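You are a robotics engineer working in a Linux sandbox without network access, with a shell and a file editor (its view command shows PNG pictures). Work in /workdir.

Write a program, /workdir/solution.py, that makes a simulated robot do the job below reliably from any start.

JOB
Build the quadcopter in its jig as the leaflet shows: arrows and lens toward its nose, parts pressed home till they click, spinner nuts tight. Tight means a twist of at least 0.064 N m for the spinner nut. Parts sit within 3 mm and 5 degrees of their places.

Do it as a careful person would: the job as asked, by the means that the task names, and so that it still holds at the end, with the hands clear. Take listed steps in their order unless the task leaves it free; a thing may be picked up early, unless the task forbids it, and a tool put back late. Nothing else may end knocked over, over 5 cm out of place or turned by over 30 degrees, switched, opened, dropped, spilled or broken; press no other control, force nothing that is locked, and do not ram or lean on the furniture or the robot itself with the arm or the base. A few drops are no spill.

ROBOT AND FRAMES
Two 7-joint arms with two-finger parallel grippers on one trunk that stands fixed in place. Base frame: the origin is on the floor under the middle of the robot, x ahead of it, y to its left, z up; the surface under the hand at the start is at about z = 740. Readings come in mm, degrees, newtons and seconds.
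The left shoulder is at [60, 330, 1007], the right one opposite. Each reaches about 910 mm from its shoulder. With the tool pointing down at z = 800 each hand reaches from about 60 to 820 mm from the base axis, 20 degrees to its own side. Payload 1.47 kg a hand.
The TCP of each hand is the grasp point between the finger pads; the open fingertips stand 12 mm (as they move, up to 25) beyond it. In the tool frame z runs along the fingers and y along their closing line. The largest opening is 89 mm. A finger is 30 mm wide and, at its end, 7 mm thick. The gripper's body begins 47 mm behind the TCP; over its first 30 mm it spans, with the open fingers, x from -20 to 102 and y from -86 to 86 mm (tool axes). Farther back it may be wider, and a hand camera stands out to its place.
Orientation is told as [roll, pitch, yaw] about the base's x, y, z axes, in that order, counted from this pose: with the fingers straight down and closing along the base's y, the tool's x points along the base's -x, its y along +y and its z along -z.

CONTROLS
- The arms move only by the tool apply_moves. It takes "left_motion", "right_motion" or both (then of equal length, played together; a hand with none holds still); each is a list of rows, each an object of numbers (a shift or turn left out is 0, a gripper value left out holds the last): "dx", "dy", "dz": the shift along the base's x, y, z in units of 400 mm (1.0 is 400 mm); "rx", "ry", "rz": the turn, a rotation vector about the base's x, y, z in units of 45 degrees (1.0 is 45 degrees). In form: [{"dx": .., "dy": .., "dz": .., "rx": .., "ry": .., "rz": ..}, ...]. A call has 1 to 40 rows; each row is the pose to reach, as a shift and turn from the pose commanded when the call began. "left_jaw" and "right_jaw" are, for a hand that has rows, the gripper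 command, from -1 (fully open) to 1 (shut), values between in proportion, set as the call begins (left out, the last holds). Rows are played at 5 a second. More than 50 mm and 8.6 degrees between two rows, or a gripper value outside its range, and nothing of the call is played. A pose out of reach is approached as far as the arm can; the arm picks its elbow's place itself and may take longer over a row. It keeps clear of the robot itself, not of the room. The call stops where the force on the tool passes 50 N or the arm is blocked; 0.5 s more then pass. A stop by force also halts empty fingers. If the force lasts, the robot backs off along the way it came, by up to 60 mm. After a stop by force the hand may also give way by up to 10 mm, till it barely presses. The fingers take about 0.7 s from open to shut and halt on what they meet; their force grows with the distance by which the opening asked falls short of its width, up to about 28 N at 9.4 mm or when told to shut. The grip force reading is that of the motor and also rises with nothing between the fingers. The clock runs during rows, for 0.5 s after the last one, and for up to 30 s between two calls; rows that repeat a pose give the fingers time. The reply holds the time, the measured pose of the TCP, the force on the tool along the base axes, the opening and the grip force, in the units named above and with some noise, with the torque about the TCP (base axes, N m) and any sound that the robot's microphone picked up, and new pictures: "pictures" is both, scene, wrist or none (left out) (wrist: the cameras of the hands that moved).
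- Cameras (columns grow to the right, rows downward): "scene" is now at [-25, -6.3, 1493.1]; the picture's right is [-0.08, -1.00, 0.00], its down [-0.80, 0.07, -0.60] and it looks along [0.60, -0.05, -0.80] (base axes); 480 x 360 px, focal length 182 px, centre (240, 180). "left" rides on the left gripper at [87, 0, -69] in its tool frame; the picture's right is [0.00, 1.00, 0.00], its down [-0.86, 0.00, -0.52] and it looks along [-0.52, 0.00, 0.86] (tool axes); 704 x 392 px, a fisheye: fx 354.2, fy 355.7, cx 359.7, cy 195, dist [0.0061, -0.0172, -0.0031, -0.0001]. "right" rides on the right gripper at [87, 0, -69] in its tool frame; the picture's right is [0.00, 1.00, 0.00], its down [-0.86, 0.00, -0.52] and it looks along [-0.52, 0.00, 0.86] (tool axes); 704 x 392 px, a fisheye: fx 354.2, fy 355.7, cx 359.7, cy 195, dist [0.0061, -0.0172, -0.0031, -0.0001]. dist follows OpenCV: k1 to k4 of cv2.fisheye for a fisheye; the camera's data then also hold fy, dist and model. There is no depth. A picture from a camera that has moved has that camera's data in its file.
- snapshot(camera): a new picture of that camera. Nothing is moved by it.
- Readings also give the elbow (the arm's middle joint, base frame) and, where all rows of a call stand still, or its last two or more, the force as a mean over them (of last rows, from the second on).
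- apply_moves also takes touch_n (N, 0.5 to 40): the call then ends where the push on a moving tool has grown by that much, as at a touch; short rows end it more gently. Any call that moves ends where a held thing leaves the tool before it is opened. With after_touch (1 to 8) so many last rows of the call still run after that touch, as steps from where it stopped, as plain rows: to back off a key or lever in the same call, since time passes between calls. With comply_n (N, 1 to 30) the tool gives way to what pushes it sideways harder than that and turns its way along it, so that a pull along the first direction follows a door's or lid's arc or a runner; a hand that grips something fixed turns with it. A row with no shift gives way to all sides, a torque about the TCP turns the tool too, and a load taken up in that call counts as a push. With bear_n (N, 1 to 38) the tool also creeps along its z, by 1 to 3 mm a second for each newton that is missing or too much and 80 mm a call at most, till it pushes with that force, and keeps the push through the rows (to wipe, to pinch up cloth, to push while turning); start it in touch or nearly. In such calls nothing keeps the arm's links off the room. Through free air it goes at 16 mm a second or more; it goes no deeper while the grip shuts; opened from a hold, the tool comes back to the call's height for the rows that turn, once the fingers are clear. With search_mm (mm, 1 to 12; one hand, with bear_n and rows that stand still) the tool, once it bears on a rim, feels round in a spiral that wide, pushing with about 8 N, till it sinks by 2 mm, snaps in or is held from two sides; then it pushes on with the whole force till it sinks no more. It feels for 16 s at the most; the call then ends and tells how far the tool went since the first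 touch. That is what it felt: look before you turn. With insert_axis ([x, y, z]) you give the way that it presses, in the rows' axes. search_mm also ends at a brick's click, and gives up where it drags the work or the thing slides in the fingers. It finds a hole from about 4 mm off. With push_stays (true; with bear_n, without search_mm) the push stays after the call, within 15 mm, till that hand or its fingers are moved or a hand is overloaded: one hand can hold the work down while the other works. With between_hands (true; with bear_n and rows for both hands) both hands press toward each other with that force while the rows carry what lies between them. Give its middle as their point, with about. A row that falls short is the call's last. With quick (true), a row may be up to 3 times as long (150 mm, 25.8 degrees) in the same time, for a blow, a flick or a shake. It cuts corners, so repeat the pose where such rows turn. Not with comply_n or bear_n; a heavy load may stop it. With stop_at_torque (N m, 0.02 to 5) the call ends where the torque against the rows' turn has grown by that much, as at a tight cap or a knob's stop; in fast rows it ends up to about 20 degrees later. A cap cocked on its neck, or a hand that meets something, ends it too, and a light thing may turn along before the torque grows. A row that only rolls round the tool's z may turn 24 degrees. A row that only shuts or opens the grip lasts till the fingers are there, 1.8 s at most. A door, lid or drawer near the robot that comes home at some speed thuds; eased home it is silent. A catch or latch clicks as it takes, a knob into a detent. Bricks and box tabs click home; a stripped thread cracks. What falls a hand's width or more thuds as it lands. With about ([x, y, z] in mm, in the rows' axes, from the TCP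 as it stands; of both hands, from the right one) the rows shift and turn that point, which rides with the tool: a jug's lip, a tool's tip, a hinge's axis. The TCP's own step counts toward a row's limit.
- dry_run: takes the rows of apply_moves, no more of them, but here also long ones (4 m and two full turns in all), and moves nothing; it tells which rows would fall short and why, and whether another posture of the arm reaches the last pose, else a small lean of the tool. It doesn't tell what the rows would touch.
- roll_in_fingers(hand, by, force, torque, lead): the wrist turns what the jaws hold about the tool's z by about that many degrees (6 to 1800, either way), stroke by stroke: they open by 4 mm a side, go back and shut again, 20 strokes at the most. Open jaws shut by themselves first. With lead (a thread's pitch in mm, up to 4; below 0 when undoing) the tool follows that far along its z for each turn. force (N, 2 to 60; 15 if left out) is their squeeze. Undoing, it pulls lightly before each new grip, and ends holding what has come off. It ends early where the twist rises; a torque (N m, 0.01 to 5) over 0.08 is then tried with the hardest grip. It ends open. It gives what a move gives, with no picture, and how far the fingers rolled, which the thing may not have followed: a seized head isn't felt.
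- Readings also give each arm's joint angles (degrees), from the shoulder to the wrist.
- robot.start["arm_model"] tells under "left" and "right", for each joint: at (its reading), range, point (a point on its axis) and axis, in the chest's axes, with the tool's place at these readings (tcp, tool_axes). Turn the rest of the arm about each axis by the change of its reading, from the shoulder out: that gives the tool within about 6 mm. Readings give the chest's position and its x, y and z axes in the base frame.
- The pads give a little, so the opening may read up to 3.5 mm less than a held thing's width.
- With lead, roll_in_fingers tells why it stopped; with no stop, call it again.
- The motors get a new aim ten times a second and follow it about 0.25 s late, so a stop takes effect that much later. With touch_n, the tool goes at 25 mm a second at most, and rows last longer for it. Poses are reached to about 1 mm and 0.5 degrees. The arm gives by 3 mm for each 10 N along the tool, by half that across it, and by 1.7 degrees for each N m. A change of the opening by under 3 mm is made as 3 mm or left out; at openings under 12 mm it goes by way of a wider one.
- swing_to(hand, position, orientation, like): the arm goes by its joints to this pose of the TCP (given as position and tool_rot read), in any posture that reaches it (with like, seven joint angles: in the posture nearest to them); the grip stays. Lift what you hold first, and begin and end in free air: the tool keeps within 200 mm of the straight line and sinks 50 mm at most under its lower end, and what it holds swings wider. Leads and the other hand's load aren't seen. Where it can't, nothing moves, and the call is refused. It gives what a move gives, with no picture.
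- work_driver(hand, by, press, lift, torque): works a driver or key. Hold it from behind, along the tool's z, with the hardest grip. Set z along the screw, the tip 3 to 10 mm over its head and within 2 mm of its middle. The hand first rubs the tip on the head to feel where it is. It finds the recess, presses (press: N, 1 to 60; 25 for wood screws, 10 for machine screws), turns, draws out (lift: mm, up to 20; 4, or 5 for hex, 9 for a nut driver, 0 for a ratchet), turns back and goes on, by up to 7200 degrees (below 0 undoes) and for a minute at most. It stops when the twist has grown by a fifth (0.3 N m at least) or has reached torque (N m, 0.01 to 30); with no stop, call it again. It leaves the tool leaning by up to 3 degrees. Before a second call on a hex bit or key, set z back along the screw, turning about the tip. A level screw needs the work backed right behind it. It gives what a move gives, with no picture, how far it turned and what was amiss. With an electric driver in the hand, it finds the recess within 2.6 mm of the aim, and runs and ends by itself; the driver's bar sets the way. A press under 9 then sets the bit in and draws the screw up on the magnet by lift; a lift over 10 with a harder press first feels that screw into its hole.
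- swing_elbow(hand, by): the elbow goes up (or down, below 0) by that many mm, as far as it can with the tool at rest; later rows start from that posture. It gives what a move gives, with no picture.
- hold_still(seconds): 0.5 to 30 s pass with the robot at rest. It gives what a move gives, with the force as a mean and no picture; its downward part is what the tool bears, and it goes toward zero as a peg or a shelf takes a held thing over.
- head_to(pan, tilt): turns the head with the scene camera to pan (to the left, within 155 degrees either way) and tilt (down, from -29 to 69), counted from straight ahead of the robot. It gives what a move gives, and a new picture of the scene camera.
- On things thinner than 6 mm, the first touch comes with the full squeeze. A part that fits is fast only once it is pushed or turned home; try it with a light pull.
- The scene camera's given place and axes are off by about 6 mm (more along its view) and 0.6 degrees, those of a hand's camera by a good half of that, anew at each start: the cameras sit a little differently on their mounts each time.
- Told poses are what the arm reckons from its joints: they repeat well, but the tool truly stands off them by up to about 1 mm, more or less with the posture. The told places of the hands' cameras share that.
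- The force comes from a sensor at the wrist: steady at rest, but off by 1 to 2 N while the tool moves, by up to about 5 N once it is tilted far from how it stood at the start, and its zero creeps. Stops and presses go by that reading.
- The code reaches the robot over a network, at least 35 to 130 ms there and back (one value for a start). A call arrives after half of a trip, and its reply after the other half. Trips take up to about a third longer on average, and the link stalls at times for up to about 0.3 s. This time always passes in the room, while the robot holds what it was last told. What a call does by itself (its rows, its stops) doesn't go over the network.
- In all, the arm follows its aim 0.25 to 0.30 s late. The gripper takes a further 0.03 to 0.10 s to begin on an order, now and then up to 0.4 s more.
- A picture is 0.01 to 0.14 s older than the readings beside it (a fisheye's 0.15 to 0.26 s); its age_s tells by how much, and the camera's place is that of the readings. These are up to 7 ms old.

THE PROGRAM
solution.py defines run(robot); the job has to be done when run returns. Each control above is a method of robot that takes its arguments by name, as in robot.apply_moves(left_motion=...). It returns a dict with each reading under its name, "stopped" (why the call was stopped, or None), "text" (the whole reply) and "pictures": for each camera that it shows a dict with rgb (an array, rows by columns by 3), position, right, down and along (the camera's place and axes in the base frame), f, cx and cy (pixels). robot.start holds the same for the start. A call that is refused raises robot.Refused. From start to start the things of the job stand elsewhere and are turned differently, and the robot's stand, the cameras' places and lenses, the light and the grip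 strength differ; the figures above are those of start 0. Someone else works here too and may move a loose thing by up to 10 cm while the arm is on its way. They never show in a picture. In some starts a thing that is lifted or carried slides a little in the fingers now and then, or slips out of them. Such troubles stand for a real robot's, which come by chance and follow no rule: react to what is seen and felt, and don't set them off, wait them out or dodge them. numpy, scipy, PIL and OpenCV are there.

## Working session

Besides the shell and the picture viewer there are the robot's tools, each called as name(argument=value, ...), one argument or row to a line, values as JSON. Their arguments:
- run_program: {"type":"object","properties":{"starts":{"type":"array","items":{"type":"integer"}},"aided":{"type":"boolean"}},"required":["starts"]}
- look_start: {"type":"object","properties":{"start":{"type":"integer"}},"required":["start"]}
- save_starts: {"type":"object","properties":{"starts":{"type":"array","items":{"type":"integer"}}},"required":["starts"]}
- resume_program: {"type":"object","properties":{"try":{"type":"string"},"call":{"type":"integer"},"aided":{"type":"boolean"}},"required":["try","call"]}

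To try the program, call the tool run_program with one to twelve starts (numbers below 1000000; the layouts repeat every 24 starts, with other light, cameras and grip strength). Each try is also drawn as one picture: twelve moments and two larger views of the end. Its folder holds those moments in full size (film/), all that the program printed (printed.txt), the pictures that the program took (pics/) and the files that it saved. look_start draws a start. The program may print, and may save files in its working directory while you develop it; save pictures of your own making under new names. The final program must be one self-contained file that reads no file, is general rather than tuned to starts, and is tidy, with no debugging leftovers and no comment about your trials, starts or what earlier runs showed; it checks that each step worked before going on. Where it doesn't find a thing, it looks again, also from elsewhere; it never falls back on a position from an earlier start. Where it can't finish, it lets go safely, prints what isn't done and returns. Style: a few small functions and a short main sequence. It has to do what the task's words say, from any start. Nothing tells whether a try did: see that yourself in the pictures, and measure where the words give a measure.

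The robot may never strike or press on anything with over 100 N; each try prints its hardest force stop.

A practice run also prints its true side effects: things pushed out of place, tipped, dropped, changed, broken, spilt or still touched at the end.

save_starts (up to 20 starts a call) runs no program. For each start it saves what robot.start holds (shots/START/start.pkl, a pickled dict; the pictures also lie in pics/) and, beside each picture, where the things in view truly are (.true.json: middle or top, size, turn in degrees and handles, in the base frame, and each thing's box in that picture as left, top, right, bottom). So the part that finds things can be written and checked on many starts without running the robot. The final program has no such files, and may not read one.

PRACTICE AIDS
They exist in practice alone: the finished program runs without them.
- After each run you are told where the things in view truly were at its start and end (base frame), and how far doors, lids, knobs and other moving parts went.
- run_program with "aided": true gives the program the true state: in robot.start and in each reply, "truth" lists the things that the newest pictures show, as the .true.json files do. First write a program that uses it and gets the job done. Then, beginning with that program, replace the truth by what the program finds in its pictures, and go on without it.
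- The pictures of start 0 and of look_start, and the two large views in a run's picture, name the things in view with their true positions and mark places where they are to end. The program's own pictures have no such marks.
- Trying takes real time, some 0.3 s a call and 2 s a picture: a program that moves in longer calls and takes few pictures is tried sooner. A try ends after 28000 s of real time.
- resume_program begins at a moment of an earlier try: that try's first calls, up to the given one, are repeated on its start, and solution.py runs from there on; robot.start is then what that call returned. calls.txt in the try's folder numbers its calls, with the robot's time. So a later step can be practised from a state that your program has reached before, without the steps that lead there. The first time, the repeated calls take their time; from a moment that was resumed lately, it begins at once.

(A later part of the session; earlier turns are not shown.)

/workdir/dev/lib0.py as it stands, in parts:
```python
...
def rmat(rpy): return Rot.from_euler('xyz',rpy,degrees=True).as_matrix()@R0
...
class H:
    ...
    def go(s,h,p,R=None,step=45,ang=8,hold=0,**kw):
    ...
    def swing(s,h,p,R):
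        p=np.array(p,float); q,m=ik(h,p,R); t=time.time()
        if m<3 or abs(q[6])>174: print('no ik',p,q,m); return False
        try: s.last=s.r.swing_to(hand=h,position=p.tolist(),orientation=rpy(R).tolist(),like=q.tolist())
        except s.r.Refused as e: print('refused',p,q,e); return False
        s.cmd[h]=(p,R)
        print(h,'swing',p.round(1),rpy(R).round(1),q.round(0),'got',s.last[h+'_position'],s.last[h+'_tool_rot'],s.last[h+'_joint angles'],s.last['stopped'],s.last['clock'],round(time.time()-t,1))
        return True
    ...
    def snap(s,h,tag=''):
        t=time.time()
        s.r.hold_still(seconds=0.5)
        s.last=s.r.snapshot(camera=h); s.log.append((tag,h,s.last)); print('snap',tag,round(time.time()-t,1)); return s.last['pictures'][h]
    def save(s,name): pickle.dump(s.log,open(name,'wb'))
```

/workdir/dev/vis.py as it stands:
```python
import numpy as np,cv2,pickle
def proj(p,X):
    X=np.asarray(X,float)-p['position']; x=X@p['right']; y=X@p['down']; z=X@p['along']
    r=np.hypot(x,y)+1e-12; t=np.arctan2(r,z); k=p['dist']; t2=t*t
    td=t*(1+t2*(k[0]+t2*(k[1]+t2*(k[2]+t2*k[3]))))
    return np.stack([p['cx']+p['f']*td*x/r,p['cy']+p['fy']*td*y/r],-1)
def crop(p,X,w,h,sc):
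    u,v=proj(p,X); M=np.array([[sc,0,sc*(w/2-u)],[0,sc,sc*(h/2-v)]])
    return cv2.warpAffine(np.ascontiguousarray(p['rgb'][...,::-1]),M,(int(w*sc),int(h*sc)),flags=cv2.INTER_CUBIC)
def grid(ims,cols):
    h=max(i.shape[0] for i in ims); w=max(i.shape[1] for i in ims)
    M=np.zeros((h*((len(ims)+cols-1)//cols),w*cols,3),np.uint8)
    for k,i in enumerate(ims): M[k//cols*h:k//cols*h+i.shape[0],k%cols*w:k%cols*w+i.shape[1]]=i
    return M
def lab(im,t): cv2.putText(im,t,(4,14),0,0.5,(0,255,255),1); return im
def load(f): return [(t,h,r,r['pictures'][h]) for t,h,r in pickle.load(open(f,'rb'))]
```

View /workdir/v/a.png

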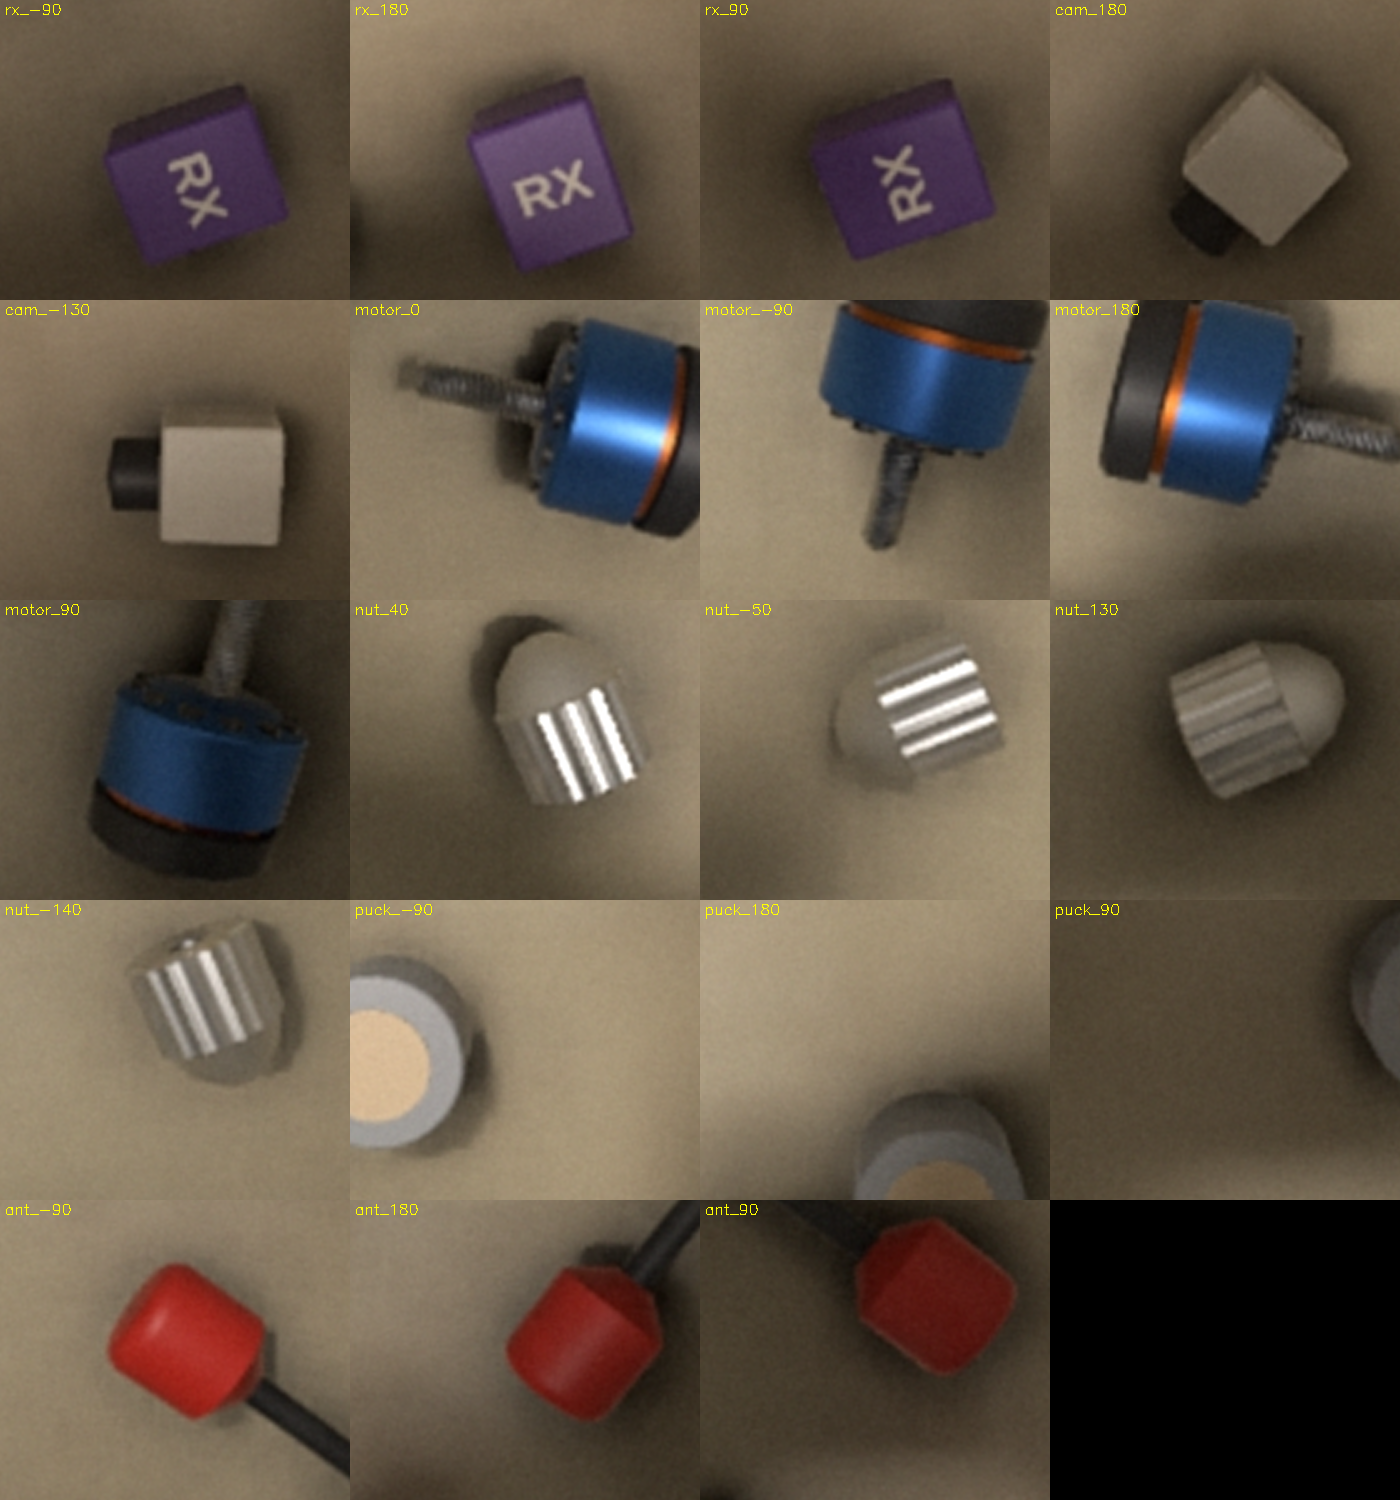

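```bash
cd /workdir && python3 - <<'E'
import sys; sys.path.insert(0,'dev')
from vis import *
L=load('runs/005_start1/ex1.pkl')
P={'prop1':[579,-243,753],'prop2':[632,-215,750],'prop3':[692,-238,750]}
ims=[lab(crop(p,P[t.split('_')[0]],330,250,1.5),t) for t,h,r,p in L if t.split('_')[0] in P and t!='prop1_-140']
cv2.imwrite('v/a.png',grid(ims,3))
D={t:p for t,h,r,p in L if h=='left'}
ims=[lab(np.ascontiguousarray(D[t]['rgb'][...,::-1]),t) for t in ('deck_-90','deck_180','fc_-90','esc_-90','bat_-90','bat_180')]
cv2.imwrite('v/b.png',grid(ims,2))
E
```

```text
(no output)
```

View /workdir/v/a.png

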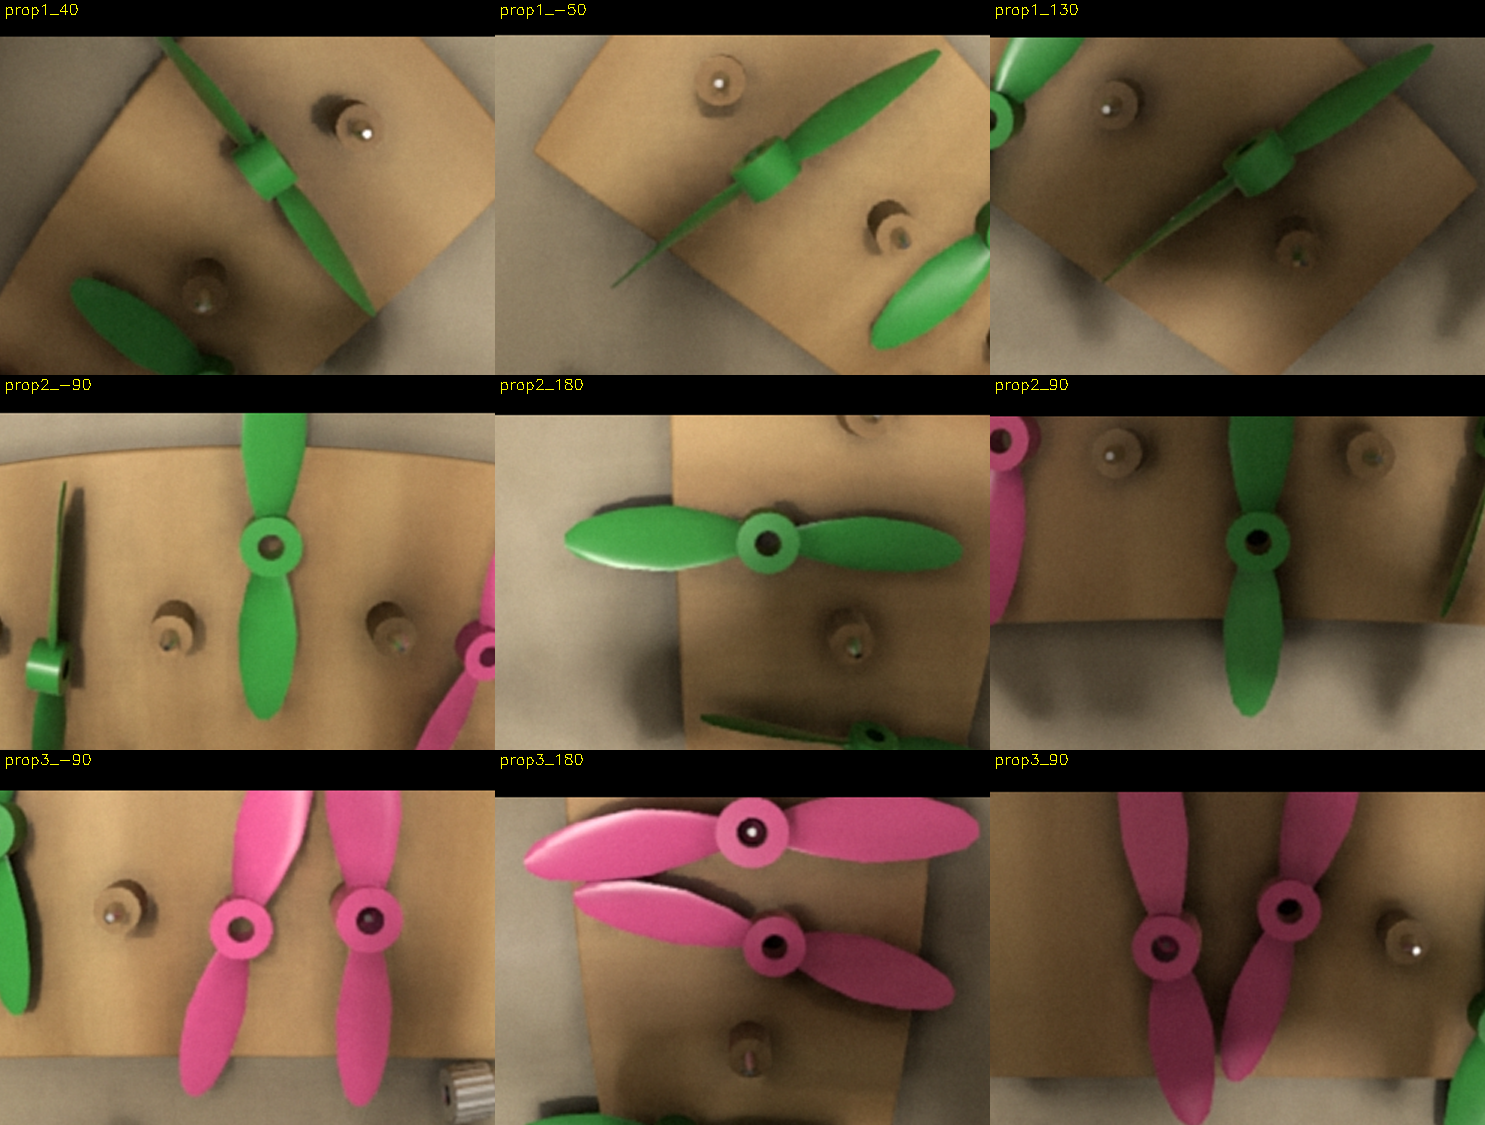

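View /workdir/v/b.png

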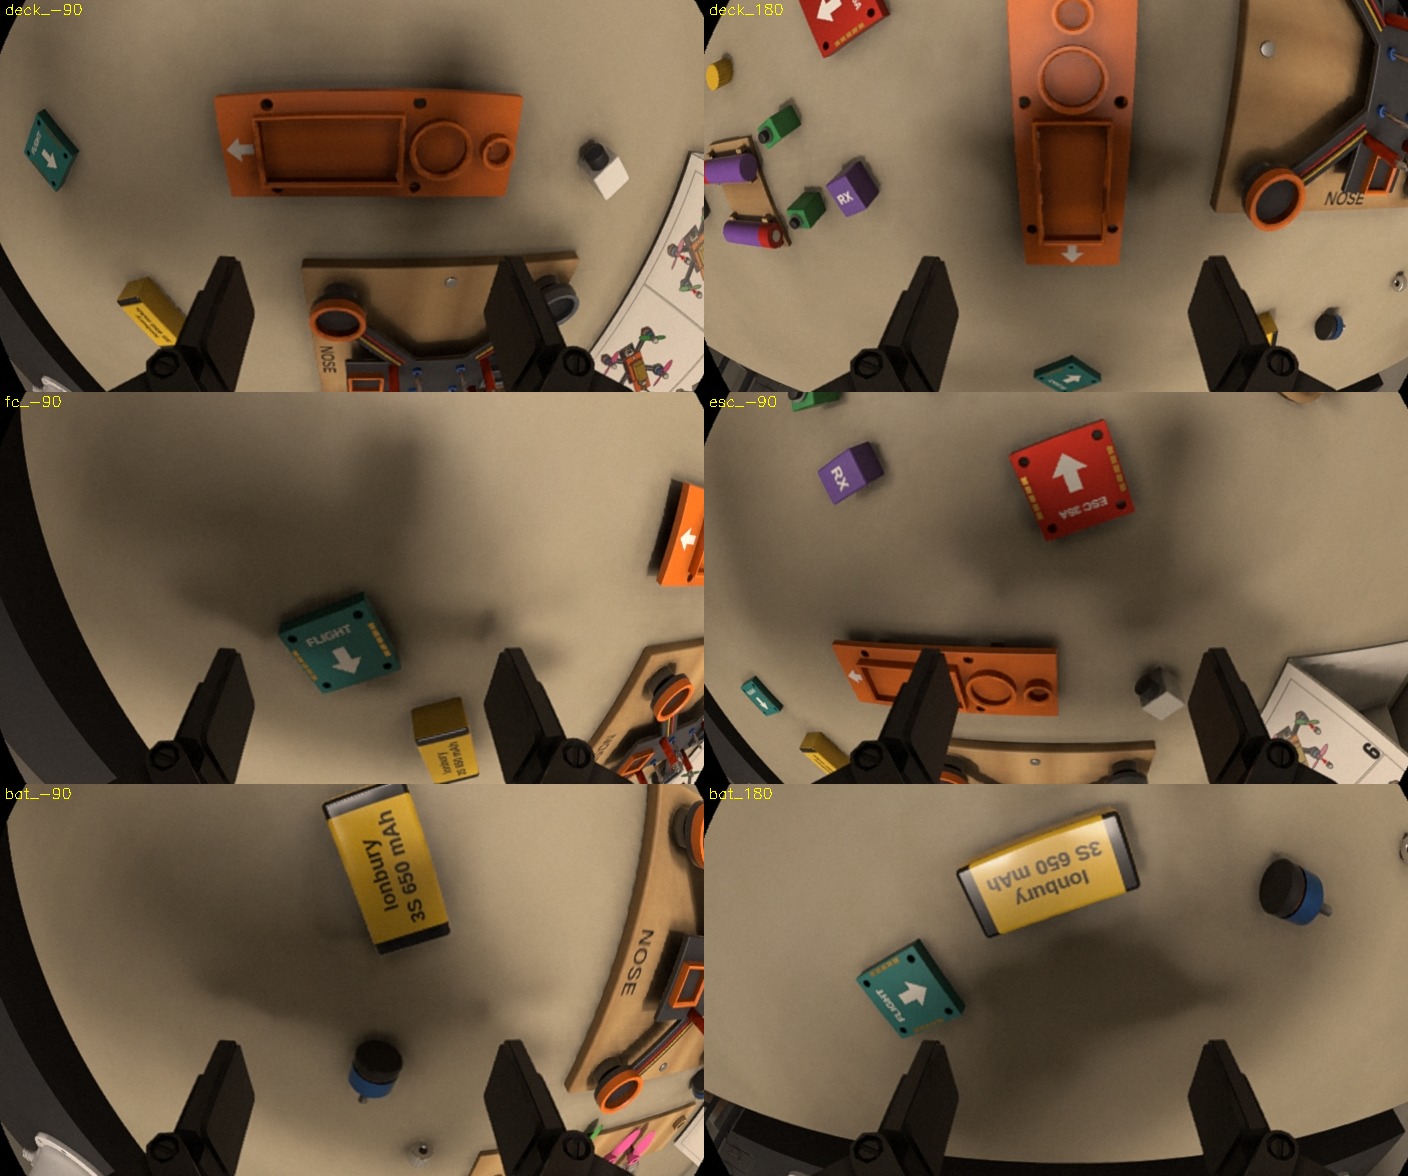

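```bash
cd /workdir && python3 - <<'E'
import sys; sys.path.insert(0,'dev')
from vis import *
L=load('runs/005_start1/ex1.pkl')
ims=[lab(cv2.resize(np.ascontiguousarray(p['rgb'][...,::-1]),None,fx=2,fy=2,interpolation=cv2.INTER_CUBIC),h+t) for t,h,r,p in L if h+t in('leftjig_-90','rightjig_180')]
cv2.imwrite('v/a.png',grid(ims,1))
E
cat dev/lib0.py > solution.py && cat >> solution.py <<'E'
def run(robot):
    h=H(robot)
    h.swing('right',[400,-330,1000],rmat([0,0,20]))
    h.swing('left',[380,200,1000],rmat([0,0,180]))
    # fingertip reach against the opening
    for side,pt in (('left',[330,230]),('right',[350,-330])):
        h.swing(side,[*pt,850],rmat([0,0,180]))
        for w in (89,60,40,24,16,8,0):
            h.go(side,[*pt,772],jaw=1-2*w/89,hold=6)
            r=h.go(side,[*pt,745],step=1,touch_n=3)
            r=robot.hold_still(seconds=0.6)
            print('TOUCH',side,w,r[side+'_grip_width'],r[side+'_position'],r[side+'_ft_force'])
            h.go(side,[*pt,772]); h.snap(side,f'own_{w}')
            if side=='right' and w==60: break
        h.go(side,[*pt,900],jaw=-1)
    # left gripper seen by the right camera
    h.swing('left',[400,60,900],rmat([0,0,180]))
    R=Rot.from_euler('x',50,degrees=True).as_matrix()@rmat([0,0,90])
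    h.swing('right',np.array([400,-170,980.])-R@[87,0,-69.],R)
    for yaw in (180,-90):
        h.swing('left',[400,60,900],rmat([0,0,yaw]))
        for w in (89,40,16,0):
            h.go('left',[400,60,900],jaw=1-2*w/89,hold=6); h.snap('right',f'other_{yaw}_{w}')
    h.save('ex2.pkl')
E
```

```text
(no output)
```

View /workdir/v/a.png

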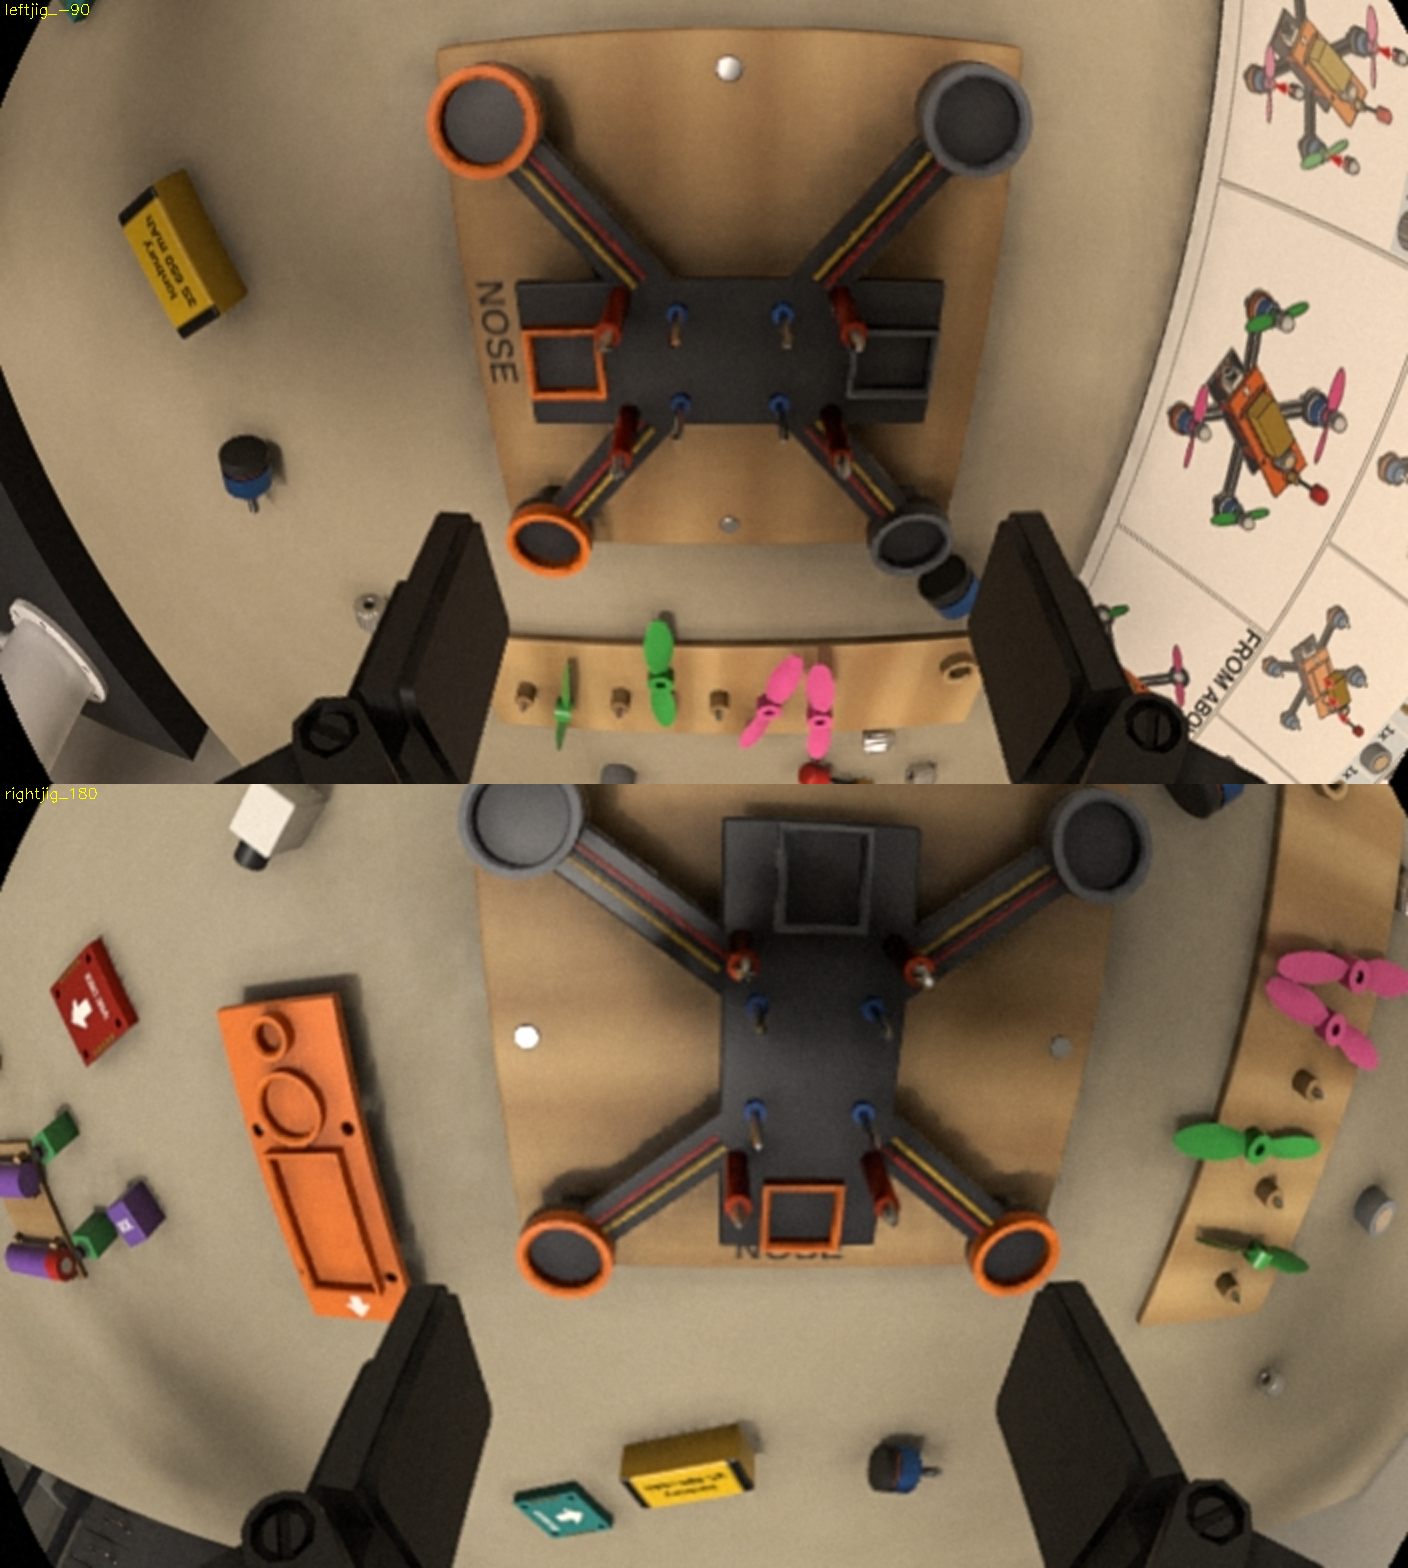

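run_program(
  starts=[1],
)

```text
start 1: the program ran to its end; ended at 133 s after 88 calls; force stops 0; side effects: none; picture: runs/006_start1/film.png
truly, at the start (base frame, mm): green propeller middle [579.0, -243.0, 753.0], turned -102.0 degrees; pink propeller middle [686.0, -240.0, 750.0], turned -105.0 degrees; green propeller middle [632.0, -215.0, 750.0], turned -91.0 degrees; pink propeller middle [710.0, -235.0, 760.0], turned -85.0 degrees; speed controller middle [691.0, 248.0, 744.0], turned -160.0 degrees; brushless motor middle [452.0, -98.0, 752.0], turned 166.0 degrees; spinner nut middle [479.0, -322.0, 748.0], turned -116.0 degrees; brushless motor middle [768.0, -407.0, 752.0], turned -64.0 degrees; spinner nut middle [487.0, -185.0, 748.0], turned -100.0 degrees; brushless motor middle [766.0, -157.0, 752.0], turned -141.0 degrees; spinner nut middle [787.0, -335.0, 748.0], turned -20.0 degrees; brushless motor middle [705.0, -390.0, 752.0], turned 1.0 degrees; spinner nut middle [751.0, -283.0, 748.0], turned -80.0 degrees; flight controller middle [412.0, 143.0, 744.0], turned 38.0 degrees; nose camera middle [740.0, 131.0, 750.0], turned -131.0 degrees; radio receiver middle [593.0, 260.0, 749.0], turned -70.0 degrees
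truly, at the end (base frame, mm): speed controller middle [691.0, 248.0, 744.0], turned -160.0 degrees; brushless motor middle [452.0, -98.0, 752.0], turned 166.0 degrees; flight controller middle [412.0, 143.0, 744.0], turned 38.0 degrees; nose camera middle [740.0, 131.0, 750.0], turned -131.0 degrees; radio receiver middle [593.0, 260.0, 749.0], turned -70.0 degrees; top deck middle [616.0, 140.0, 755.0], turned -90.0 degrees; drone battery middle [457.0, 9.0, 751.0], turned 20.0 degrees; quadcopter frame middle [665.0, -30.0, 775.0], turned -90.0 degrees; button module middle [580.0, 302.0, 753.0], turned -90.0 degrees; button module middle [635.0, 302.0, 753.0], turned -70.0 degrees; round cell middle [560.0, 375.0, 754.0], turned -90.0 degrees; round cell middle [613.0, 375.0, 754.0], turned 90.0 degrees; trim wheel middle [677.0, 358.0, 748.0], turned -90.0 degrees
 0.3, 0.2] w 59.9 0.1 stopped in row 13 (right hand): the force on the tool changed by as much as was asked; the commanded pose now lies on the row's line, as far along as the tool got 91.9 1.2
TOUCH right 60 59.9 [349.4, -329.8, 761.2] [-0.2, 0.1, -0.1]
right -> [ 350. -330.  772.] [  0.   0. 180.] got [349.5, -329.6, 771.9] [0.0, 0.1, 180.0] F [-0.5, 0.0, -0.3] w 59.9 0.1 None 94.0 0.3
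snap own_60 1.5
right -> [ 350. -330.  900.] [  0.   0. 180.] got [348.6, -329.7, 899.1] [0.0, 0.2, 179.9] F [-0.4, 0.3, -0.2] w 88.8 0.0 None 96.4 0.5
left swing [400.  60. 900.] [  0.   0. 180.] [ 38.  -2.   0. 131.  -0.  51.  38.] got [399.5, 60.7, 900.1] [0.1, 0.1, 179.8] [37.0, -2.1, 1.4, 131.1, 0.1, 50.9, 38.1] None 98.5 0.8
right swing [ 400.   -61.2 1002.3] [  0. -50.  90.] [ 19. -19.   0. 142.  61.  56.  73.] got [400.0, -61.5, 1002.4] [-0.2, -50.1, 90.1] [18.9, -19.0, 0.5, 142.3, 61.4, 55.6, 72.7] None 100.8 0.8
left swing [400.  60. 900.] [  0.   0. 180.] [ 38.  -2.   0. 131.  -0.  51.  38.] got [399.8, 60.0, 899.9] [0.1, 0.1, 179.8] [37.0, -2.0, 1.4, 130.9, 0.1, 50.9, 38.1] None 102.4 0.7
left -> [400.  60. 900.] [  0.   0. 180.] got [399.9, 60.1, 899.9] [0.1, 0.1, 179.8] F [-0.1, 0.0, 0.1] w 88.8 0.0 None 104.4 0.6
snap other_180_89 1.7
left -> [400.  60. 900.] [  0.   0. 180.] got [399.9, 60.1, 899.9] [0.1, 0.1, 179.8] F [-0.2, 0.0, 0.1] w 40.3 0.0 None 108.0 0.8
snap other_180_40 1.5
left -> [400.  60. 900.] [  0.   0. 180.] got [399.9, 60.1, 899.9] [0.1, 0.1, 179.8] F [-0.2, 0.0, 0.1] w 16.5 0.1 None 111.4 0.8
snap other_180_16 1.4
left -> [400.  60. 900.] [  0.   0. 180.] got [399.9, 60.1, 899.9] [0.1, 0.1, 179.8] F [-0.2, 0.1, 0.2] w 0.0 19.6 None 114.8 0.8
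snap other_180_0 1.6
left swing [400.  60. 900.] [  0.   0. -90.] [ 38.  -2.   0. 131.  -0.  51. 128.] got [399.7, 60.2, 899.8] [0.2, 0.1, -90.1] [34.2, -2.0, 4.3, 131.0, 0.0, 50.9, 128.4] None 118.6 1.0
left -> [400.  60. 900.] [  0.   0. -90.] got [399.7, 60.2, 899.8] [0.2, 0.1, -90.1] F [-0.1, -0.1, 0.0] w 88.8 0.1 None 121.2 0.8
snap other_-90_89 1.5
left -> [400.  60. 900.] [  0.   0. -90.] got [399.7, 60.2, 899.8] [0.2, 0.1, -90.1] F [-0.1, 0.0, 0.0] w 40.0 0.0 None 124.8 0.8
snap other_-90_40 1.5
left -> [400.  60. 900.] [  0.   0. -90.] got [399.7, 60.2, 899.8] [0.2, 0.1, -90.1] F [-0.2, -0.1, 0.0] w 16.0 0.2 None 128.4 0.8
snap other_-90_16 1.5
left -> [400.  60. 900.] [  0.   0. -90.] got [399.7, 60.2, 899.8] [0.2, 0.1, -90.1] F [-0.2, 0.0, 0.0] w 0.0 22.1 None 131.8 0.8
snap other_-90_0 1.4
```

```bash
cd /workdir && grep TOUCH runs/006_start1/printed.txt; python3 - <<'E'
import sys; sys.path.insert(0,'dev')
from vis import *
L=load('runs/006_start1/ex2.pkl')
ims=[lab(np.ascontiguousarray(p['rgb'][::-1,::-1,::-1][:,130:580]),h+t) for t,h,r,p in L if t in('other_180_89','other_180_40','other_180_0','other_-90_89','other_-90_16','other_-90_0')]
ims+=[lab(np.ascontiguousarray(p['rgb'][...,::-1][:,130:580]),h+t) for t,h,r,p in L if h=='left' and t in('own_40','own_16','own_0')]
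cv2.imwrite('v/a.png',grid(ims,3))
E
```

```text
TOUCH left 89 88.8 [330.0, 229.5, 752.2] [0.2, -0.3, 0.6]
TOUCH left 60 59.9 [330.3, 230.2, 761.1] [0.2, -0.1, 0.4]
TOUCH left 40 40.0 [329.6, 230.5, 764.4] [-0.1, -0.2, 0.1]
TOUCH left 24 24.1 [330.3, 229.9, 765.3] [0.1, -0.2, 0.0]
TOUCH left 16 16.0 [329.4, 230.0, 765.4] [-0.2, 0.0, 0.0]
TOUCH left 8 8.1 [330.8, 229.7, 764.9] [-0.1, -0.2, 0.2]
TOUCH left 0 0.0 [329.8, 229.6, 764.3] [-0.2, -0.2, 0.2]
TOUCH right 89 88.8 [350.4, -330.1, 752.3] [-0.2, 0.1, 0.0]
TOUCH right 60 59.9 [349.4, -329.8, 761.2] [-0.2, 0.1, -0.1]
```

View /workdir/v/a.png

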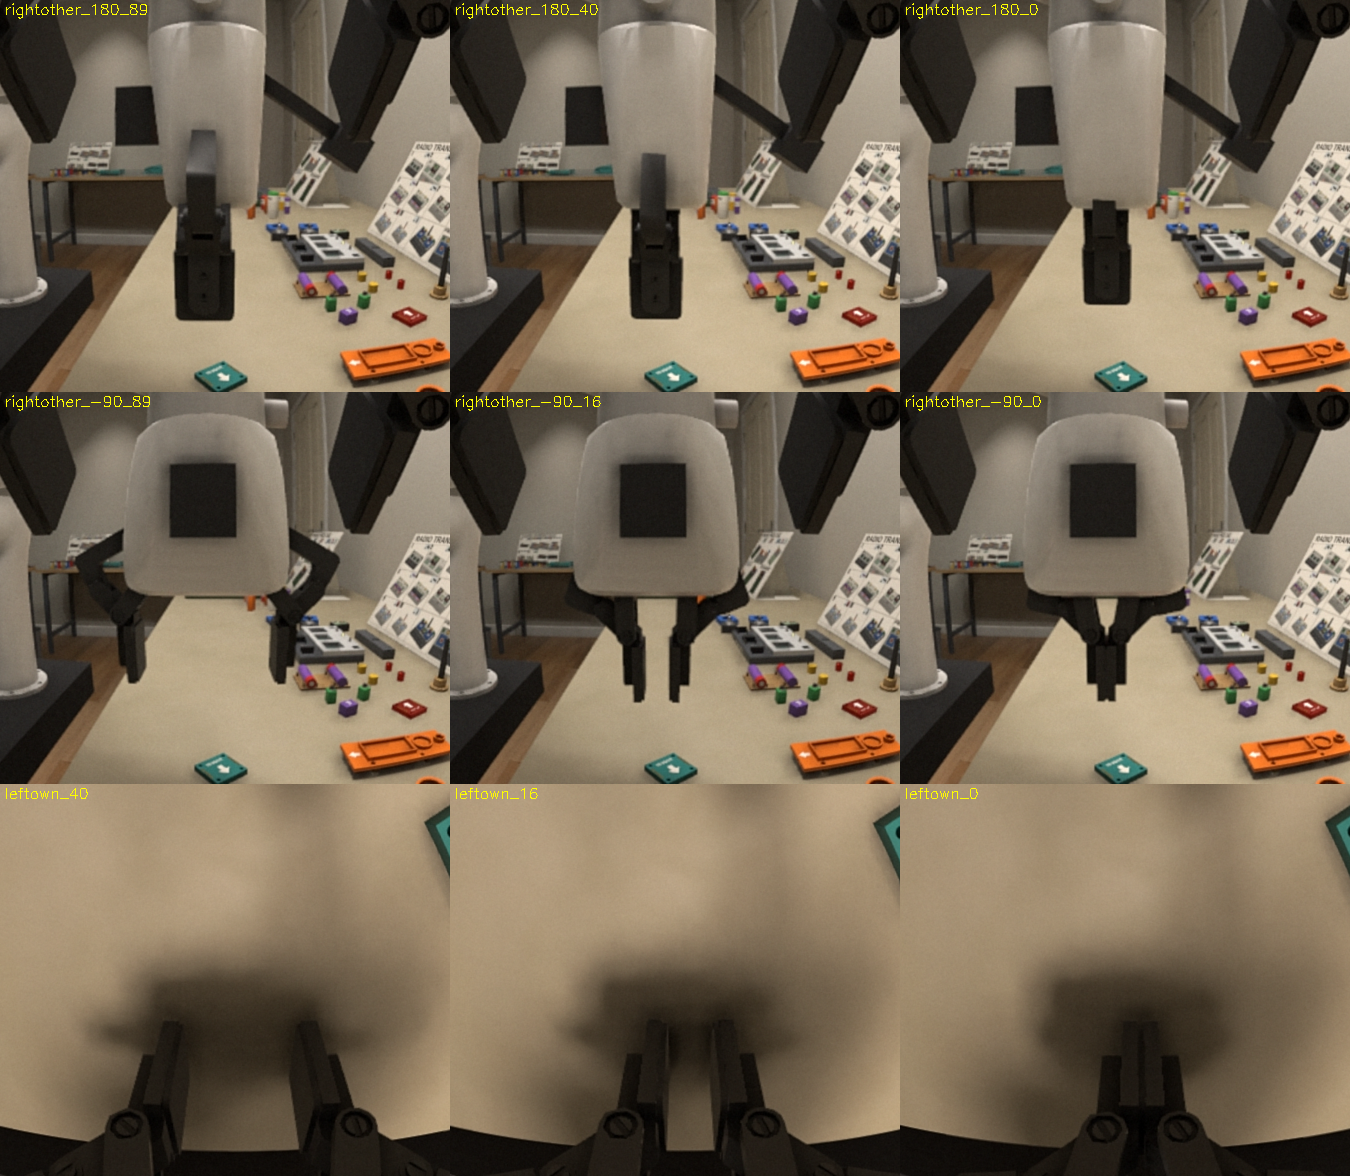

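```bash
cd /workdir && cat > dev/ba.py <<'E'
import sys; sys.path.insert(0,'dev')
from vis import *
from scipy.optimize import least_squares
from scipy.spatial.transform import Rotation as Rot
np.set_printoptions(precision=3,suppress=True,linewidth=200)
def camrays(p,uv):
    x=(uv[...,0]-p['cx'])/p['f']; y=(uv[...,1]-p['cy'])/p['fy']; td=np.hypot(x,y)+1e-12; t=td.copy(); k=p['dist']
    for _ in range(8):
        t2=t*t; t=td/(1+t2*(k[0]+t2*(k[1]+t2*(k[2]+t2*k[3]))))
    return np.stack([np.sin(t)*x/td,np.sin(t)*y/td,np.cos(t)],-1)
def RC(p,c):
    R=np.stack([p['right'],p['down'],p['along']],1); u,_,v=np.linalg.svd(R); R=u@v
    return R@Rot.from_rotvec(c[3:6],degrees=True).as_matrix(), p['position']+R@c[:3]
def fixed(p,c):
    R,C=RC(p,c); q=dict(p); q.update(position=C,right=R[:,0],down=R[:,1],along=R[:,2])
    if len(c)>6: q.update(f=p['f']*(1+c[6]/100),fy=p['fy']*(1+c[6]/100))
    return q
def rect(p,c,z,box,res):
    xs=np.arange(box[0],box[1],res); ys=np.arange(box[2],box[3],res)
    G=np.stack(np.broadcast_arrays(xs[:,None],ys[None],z),-1); uv=proj(fixed(p,c),G).astype(np.float32)
    return cv2.remap(np.ascontiguousarray(p['rgb']),uv[...,0],uv[...,1],cv2.INTER_CUBIC),uv
def calib(L,hand,nf=6):
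    P=[p for t,h,r,p in L if h==hand]; sift=cv2.SIFT_create(contrastThreshold=0.015); F=[]
    for p in P:
        c=p['position']+p['along']*(750-p['position'][2])/p['along'][2]
        im,uv=rect(p,np.zeros(6),750,(c[0]-170,c[0]+170,c[1]-170,c[1]+170),0.5)
        m=((uv[...,0]>30)&(uv[...,0]<674)&(uv[...,1]>6)&(uv[...,1]<386)&~((uv[...,1]>245)&((abs(uv[...,0]-190)<90)|(abs(uv[...,0]-545)<90)))).astype(np.uint8)
        g=(np.sqrt(im.mean(2)/255)*255).astype(np.uint8)
        k,d=sift.detectAndCompute(g,m); xy=np.array([a.pt for a in k],np.float32)-0.25
        q=np.stack([cv2.remap(np.ascontiguousarray(uv[...,i]),xy[:,:1].copy(),xy[:,1:].copy(),cv2.INTER_LINEAR)[:,0] for i in(0,1)],1)
        F.append((q,d,xy[:,::-1]*0.5+c[:2]-170,np.array([a.size for a in k])))
    M=[]
    for i in range(len(P)):
        for j in range(i):
            D=np.linalg.norm(F[i][2][:,None]-F[j][2][None],axis=2)<35
            if D.sum()<5: continue
            E=np.sqrt(np.maximum((F[i][1]**2).sum(1)[:,None]+(F[j][1]**2).sum(1)[None]-2*F[i][1]@F[j][1].T,0)); E[~D]=1e4
            o=np.argsort(E,1)[:,:2]; e=np.take_along_axis(E,o,1); ok=(e[:,0]<0.7*e[:,1])&(e[:,0]<170)&(F[i][3]<10)
            if ok.sum(): M.append((i,j,F[i][0][ok],F[j][0][o[ok,0]]))
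    def res(c):
        out=[]
        Q=[fixed(p,c) for p in P]
        for i,j,a,b in M:
            A,B=Q[i],Q[j]
            ra=camrays(A,a)@np.stack([A['right'],A['down'],A['along']]); rb=camrays(B,b)@np.stack([B['right'],B['down'],B['along']])
            n=np.cross(ra,rb); out.append((n@(A['position']-B['position']))/np.linalg.norm(n,axis=1))
        return np.concatenate(out)
    c=np.zeros(nf)
    for fs in(2,0.4): c=least_squares(res,c,loss='cauchy',f_scale=fs).x
    r=res(c); print(hand,len(r),c,np.median(abs(r)),np.median(abs(res(np.zeros(6)))))
    return c
if __name__=='__main__':
    L=load('runs/005_start1/ex1.pkl')
    C={h:calib(L,h) for h in('left','right')}
    for h in C: calib(L,h,7)
    pickle.dump(C,open('dev/cal1.pkl','wb'))
    for t,h,r,p in L[:3]+L[-3:]:
        R=Rot.from_euler('xyz',r[h+'_tool_rot'],degrees=True).as_matrix()@np.diag([-1,1,-1.])
        print((p['position']-r[h+'_position'])@R,p['along']@R,p['right']@R,p['f'],p['cx'],p['cy'])
E
python3 dev/ba.py; python3 - <<'E'
import pickle
for s in range(0,24,3):
    d=pickle.load(open(f'/workdir/shots/{s}/start.pkl','rb'))
    print([(d['pictures'][h]['f'],d['pictures'][h].get('fy'),d['pictures'][h]['cx'],d['pictures'][h]['cy']) for h in('left','right','scene')], d['pictures']['left']['dist'])
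E
```

```text
left 1234 [ -1.983   5.685 -18.196   0.047  -0.735   0.014] 0.3591577015309142 5.997807382392705
right 514 [ -4.393 -10.348  28.205  -0.149   0.018   0.01 ] 1.3302620418504891 6.05627022512455
left 1234 [ -1.985   7.057 -20.101   0.037  -0.736   0.015  -0.196] 0.3505887646555702 5.997807382392705
right 514 [ -3.638 -21.864  57.22   -0.291  -0.19   -0.025  -4.652] 1.2743075135222401 6.05627022512455
[(354.2, 355.7, 359.7, 195.0), (354.2, 355.7, 359.7, 195.0), (182.0, None, 240.0, 180.0)] [ 0.0061 -0.0172 -0.0031 -0.0001]
[(354.2, 355.7, 359.7, 195.0), (354.2, 355.7, 359.7, 195.0), (197.9, None, 240.0, 180.0)] [ 0.0061 -0.0172 -0.0031 -0.0001]
[(354.2, 355.7, 359.7, 195.0), (354.2, 355.7, 359.7, 195.0), (184.6, None, 240.0, 180.0)] [ 0.0061 -0.0172 -0.0031 -0.0001]
[(354.2, 355.7, 359.7, 195.0), (354.2, 355.7, 359.7, 195.0), (202.9, None, 240.0, 180.0)] [ 0.0061 -0.0172 -0.0031 -0.0001]
[(354.2, 355.7, 359.7, 195.0), (354.2, 355.7, 359.7, 195.0), (184.0, None, 240.0, 180.0)] [ 0.0061 -0.0172 -0.0031 -0.0001]
[(354.2, 355.7, 359.7, 195.0), (354.2, 355.7, 359.7, 195.0), (197.3, None, 240.0, 180.0)] [ 0.0061 -0.0172 -0.0031 -0.0001]
[(354.2, 355.7, 359.7, 195.0), (354.2, 355.7, 359.7, 195.0), (246.6, None, 240.0, 180.0)] [ 0.0061 -0.0172 -0.0031 -0.0001]
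[(354.2, 355.7, 359.7, 195.0), (354.2, 355.7, 359.7, 195.0), (226.2, None, 240.0, 180.0)] [ 0.0061 -0.0172 -0.0031 -0.0001]Traceback (most recent call last):
  File "/workdir/dev/ba.py", line 58, in <module>
    R=Rot.from_euler('xyz',r[h+'_tool_rot'],degrees=True).as_matrix()@np.diag([-1,1,-1.])
                           ~^^^^^^^^^^^^^^^
KeyError: 'left_tool_rot'
```

```bash
cd /workdir && python3 - <<'E'
import pickle,numpy as np,cv2,json,glob
from scipy.spatial.transform import Rotation as Rot
np.set_printoptions(precision=4,suppress=True,linewidth=200)
A=[]
for s in range(24):
    d=pickle.load(open(f'/workdir/shots/{s}/start.pkl','rb'))
    for h in('left','right'):
        p=d['pictures'][h]; R=Rot.from_euler('xyz',d[h+'_tool_rot'],degrees=True).as_matrix()@np.diag([-1,1,-1.])
        A.append(np.r_[(p['position']-d[h+'_position'])@R,p['along']@R,p['right']@R])
A=np.array(A); print(A.mean(0),A.std(0),np.degrees(np.arctan2(-A[:,3],A[:,5])).mean())
S={}
for t,h,r in pickle.load(open('runs/005_start1/ex1.pkl','rb')):
    for x in r.get('truth',[]): S[x['name']]=x
print(list(r.keys()))
for n,x in S.items():
    if n.split()[-1] not in('propeller','controller','motor','nut'): print(x)
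ims=[]
for s in (1,3,12,5):
    d=pickle.load(open(f'/workdir/shots/{s}/start.pkl','rb')); p=d['pictures']['scene']
    xs=np.arange(1200,0,-3.); ys=np.arange(700,-1000,-3.)
    G=np.stack(np.broadcast_arrays(xs[:,None],ys[None],740.),-1)-p['position']; z=G@p['along']
    im=cv2.remap(p['rgb'][...,::-1].copy(),(p['cx']+p['f']*(G@p['right'])/z).astype('f'),(p['cy']+p['f']*(G@p['down'])/z).astype('f'),cv2.INTER_CUBIC)
    im=np.clip(im*1.4,0,255).astype('u1')
    for y in range(-900,700,100):
        c=int((700-y)/3); im[:8,c]=(0,255,255); im[::6,c]=(0,255,255); cv2.putText(im,str(y//100),(c-6,20),0,0.35,(0,255,255))
    for x in range(100,1200,100):
        c=int((1200-x)/3); im[c,::6]=(0,255,255); cv2.putText(im,str(x//100),(2,c+4),0,0.35,(0,255,255))
    ims.append(im)
cv2.imwrite('v/a.png',np.vstack([np.hstack(ims[:2]),np.hstack(ims[2:])]))
E
```

```text
[ 86.7087   0.0586 -68.7983  -0.5171  -0.0002   0.8559  -0.0001   1.       0.0001] [0.4764 0.4212 0.3848 0.0008 0.001  0.0005 0.0008 0.     0.0011] 31.136116238764128
['stopped', 'text', 'taken', 'truth', 'pictures']
{'name': 'nose camera', 'centre': [740.0, 131.0, 750.0], 'size': [19.0, 27.0, 21.0], 'yaw': -131.0, 'tilt': 0, 'foot_top_z': [740.0, 761.0]}
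{'name': 'radio receiver', 'centre': [593.0, 260.0, 749.0], 'size': [18.0, 22.0, 18.0], 'yaw': -70.0, 'tilt': 0, 'foot_top_z': [740.0, 758.0]}
{'name': 'top deck', 'centre': [616.0, 140.0, 755.0], 'size': [50.0, 134.0, 11.0], 'yaw': -90.0, 'tilt': 0, 'foot_top_z': [750.0, 761.0]}
{'name': 'drone battery', 'centre': [457.0, 9.0, 751.0], 'size': [28.0, 58.0, 22.0], 'yaw': 20.0, 'tilt': 0, 'foot_top_z': [740.0, 762.0]}
{'name': 'quadcopter frame', 'centre': [665.0, -30.0, 775.0], 'size': [180.0, 164.0, 51.0], 'yaw': -90.0, 'tilt': 0, 'foot_top_z': [750.0, 801.0]}
{'name': 'quadcopter leaflet', 'centre': [927.0, -68.0, 873.0], 'size': [420.0, 193.0, 265.0], 'yaw': -90.0, 'tilt': 0, 'foot_top_z': [740.0, 1005.0]}
{'name': 'round cell', 'centre': [560.0, 375.0, 754.0], 'size': [65.0, 17.0, 17.0], 'yaw': -90.0, 'tilt': 0, 'foot_top_z': [745.0, 762.0]}
{'name': 'navigation puck', 'centre': [597.0, -333.0, 748.0], 'size': [22.0, 22.0, 16.0], 'yaw': 173.0, 'tilt': 0, 'foot_top_z': [740.0, 756.0]}
{'name': 'transmitter case', 'centre': [634.0, 550.0, 760.0], 'size': [190.0, 136.0, 40.0], 'yaw': -90.0, 'tilt': 0, 'foot_top_z': [740.0, 780.0]}
{'name': 'button module', 'centre': [580.0, 302.0, 753.0], 'size': [16.0, 14.0, 27.0], 'yaw': -90.0, 'tilt': 0, 'foot_top_z': [740.0, 767.0]}
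{'name': 'video antenna', 'centre': [733.0, -335.0, 747.0], 'size': [16.0, 16.0, 58.0], 'yaw': -103.0, 'tilt': 86, 'foot_top_z': [736.0, 758.0]}
```

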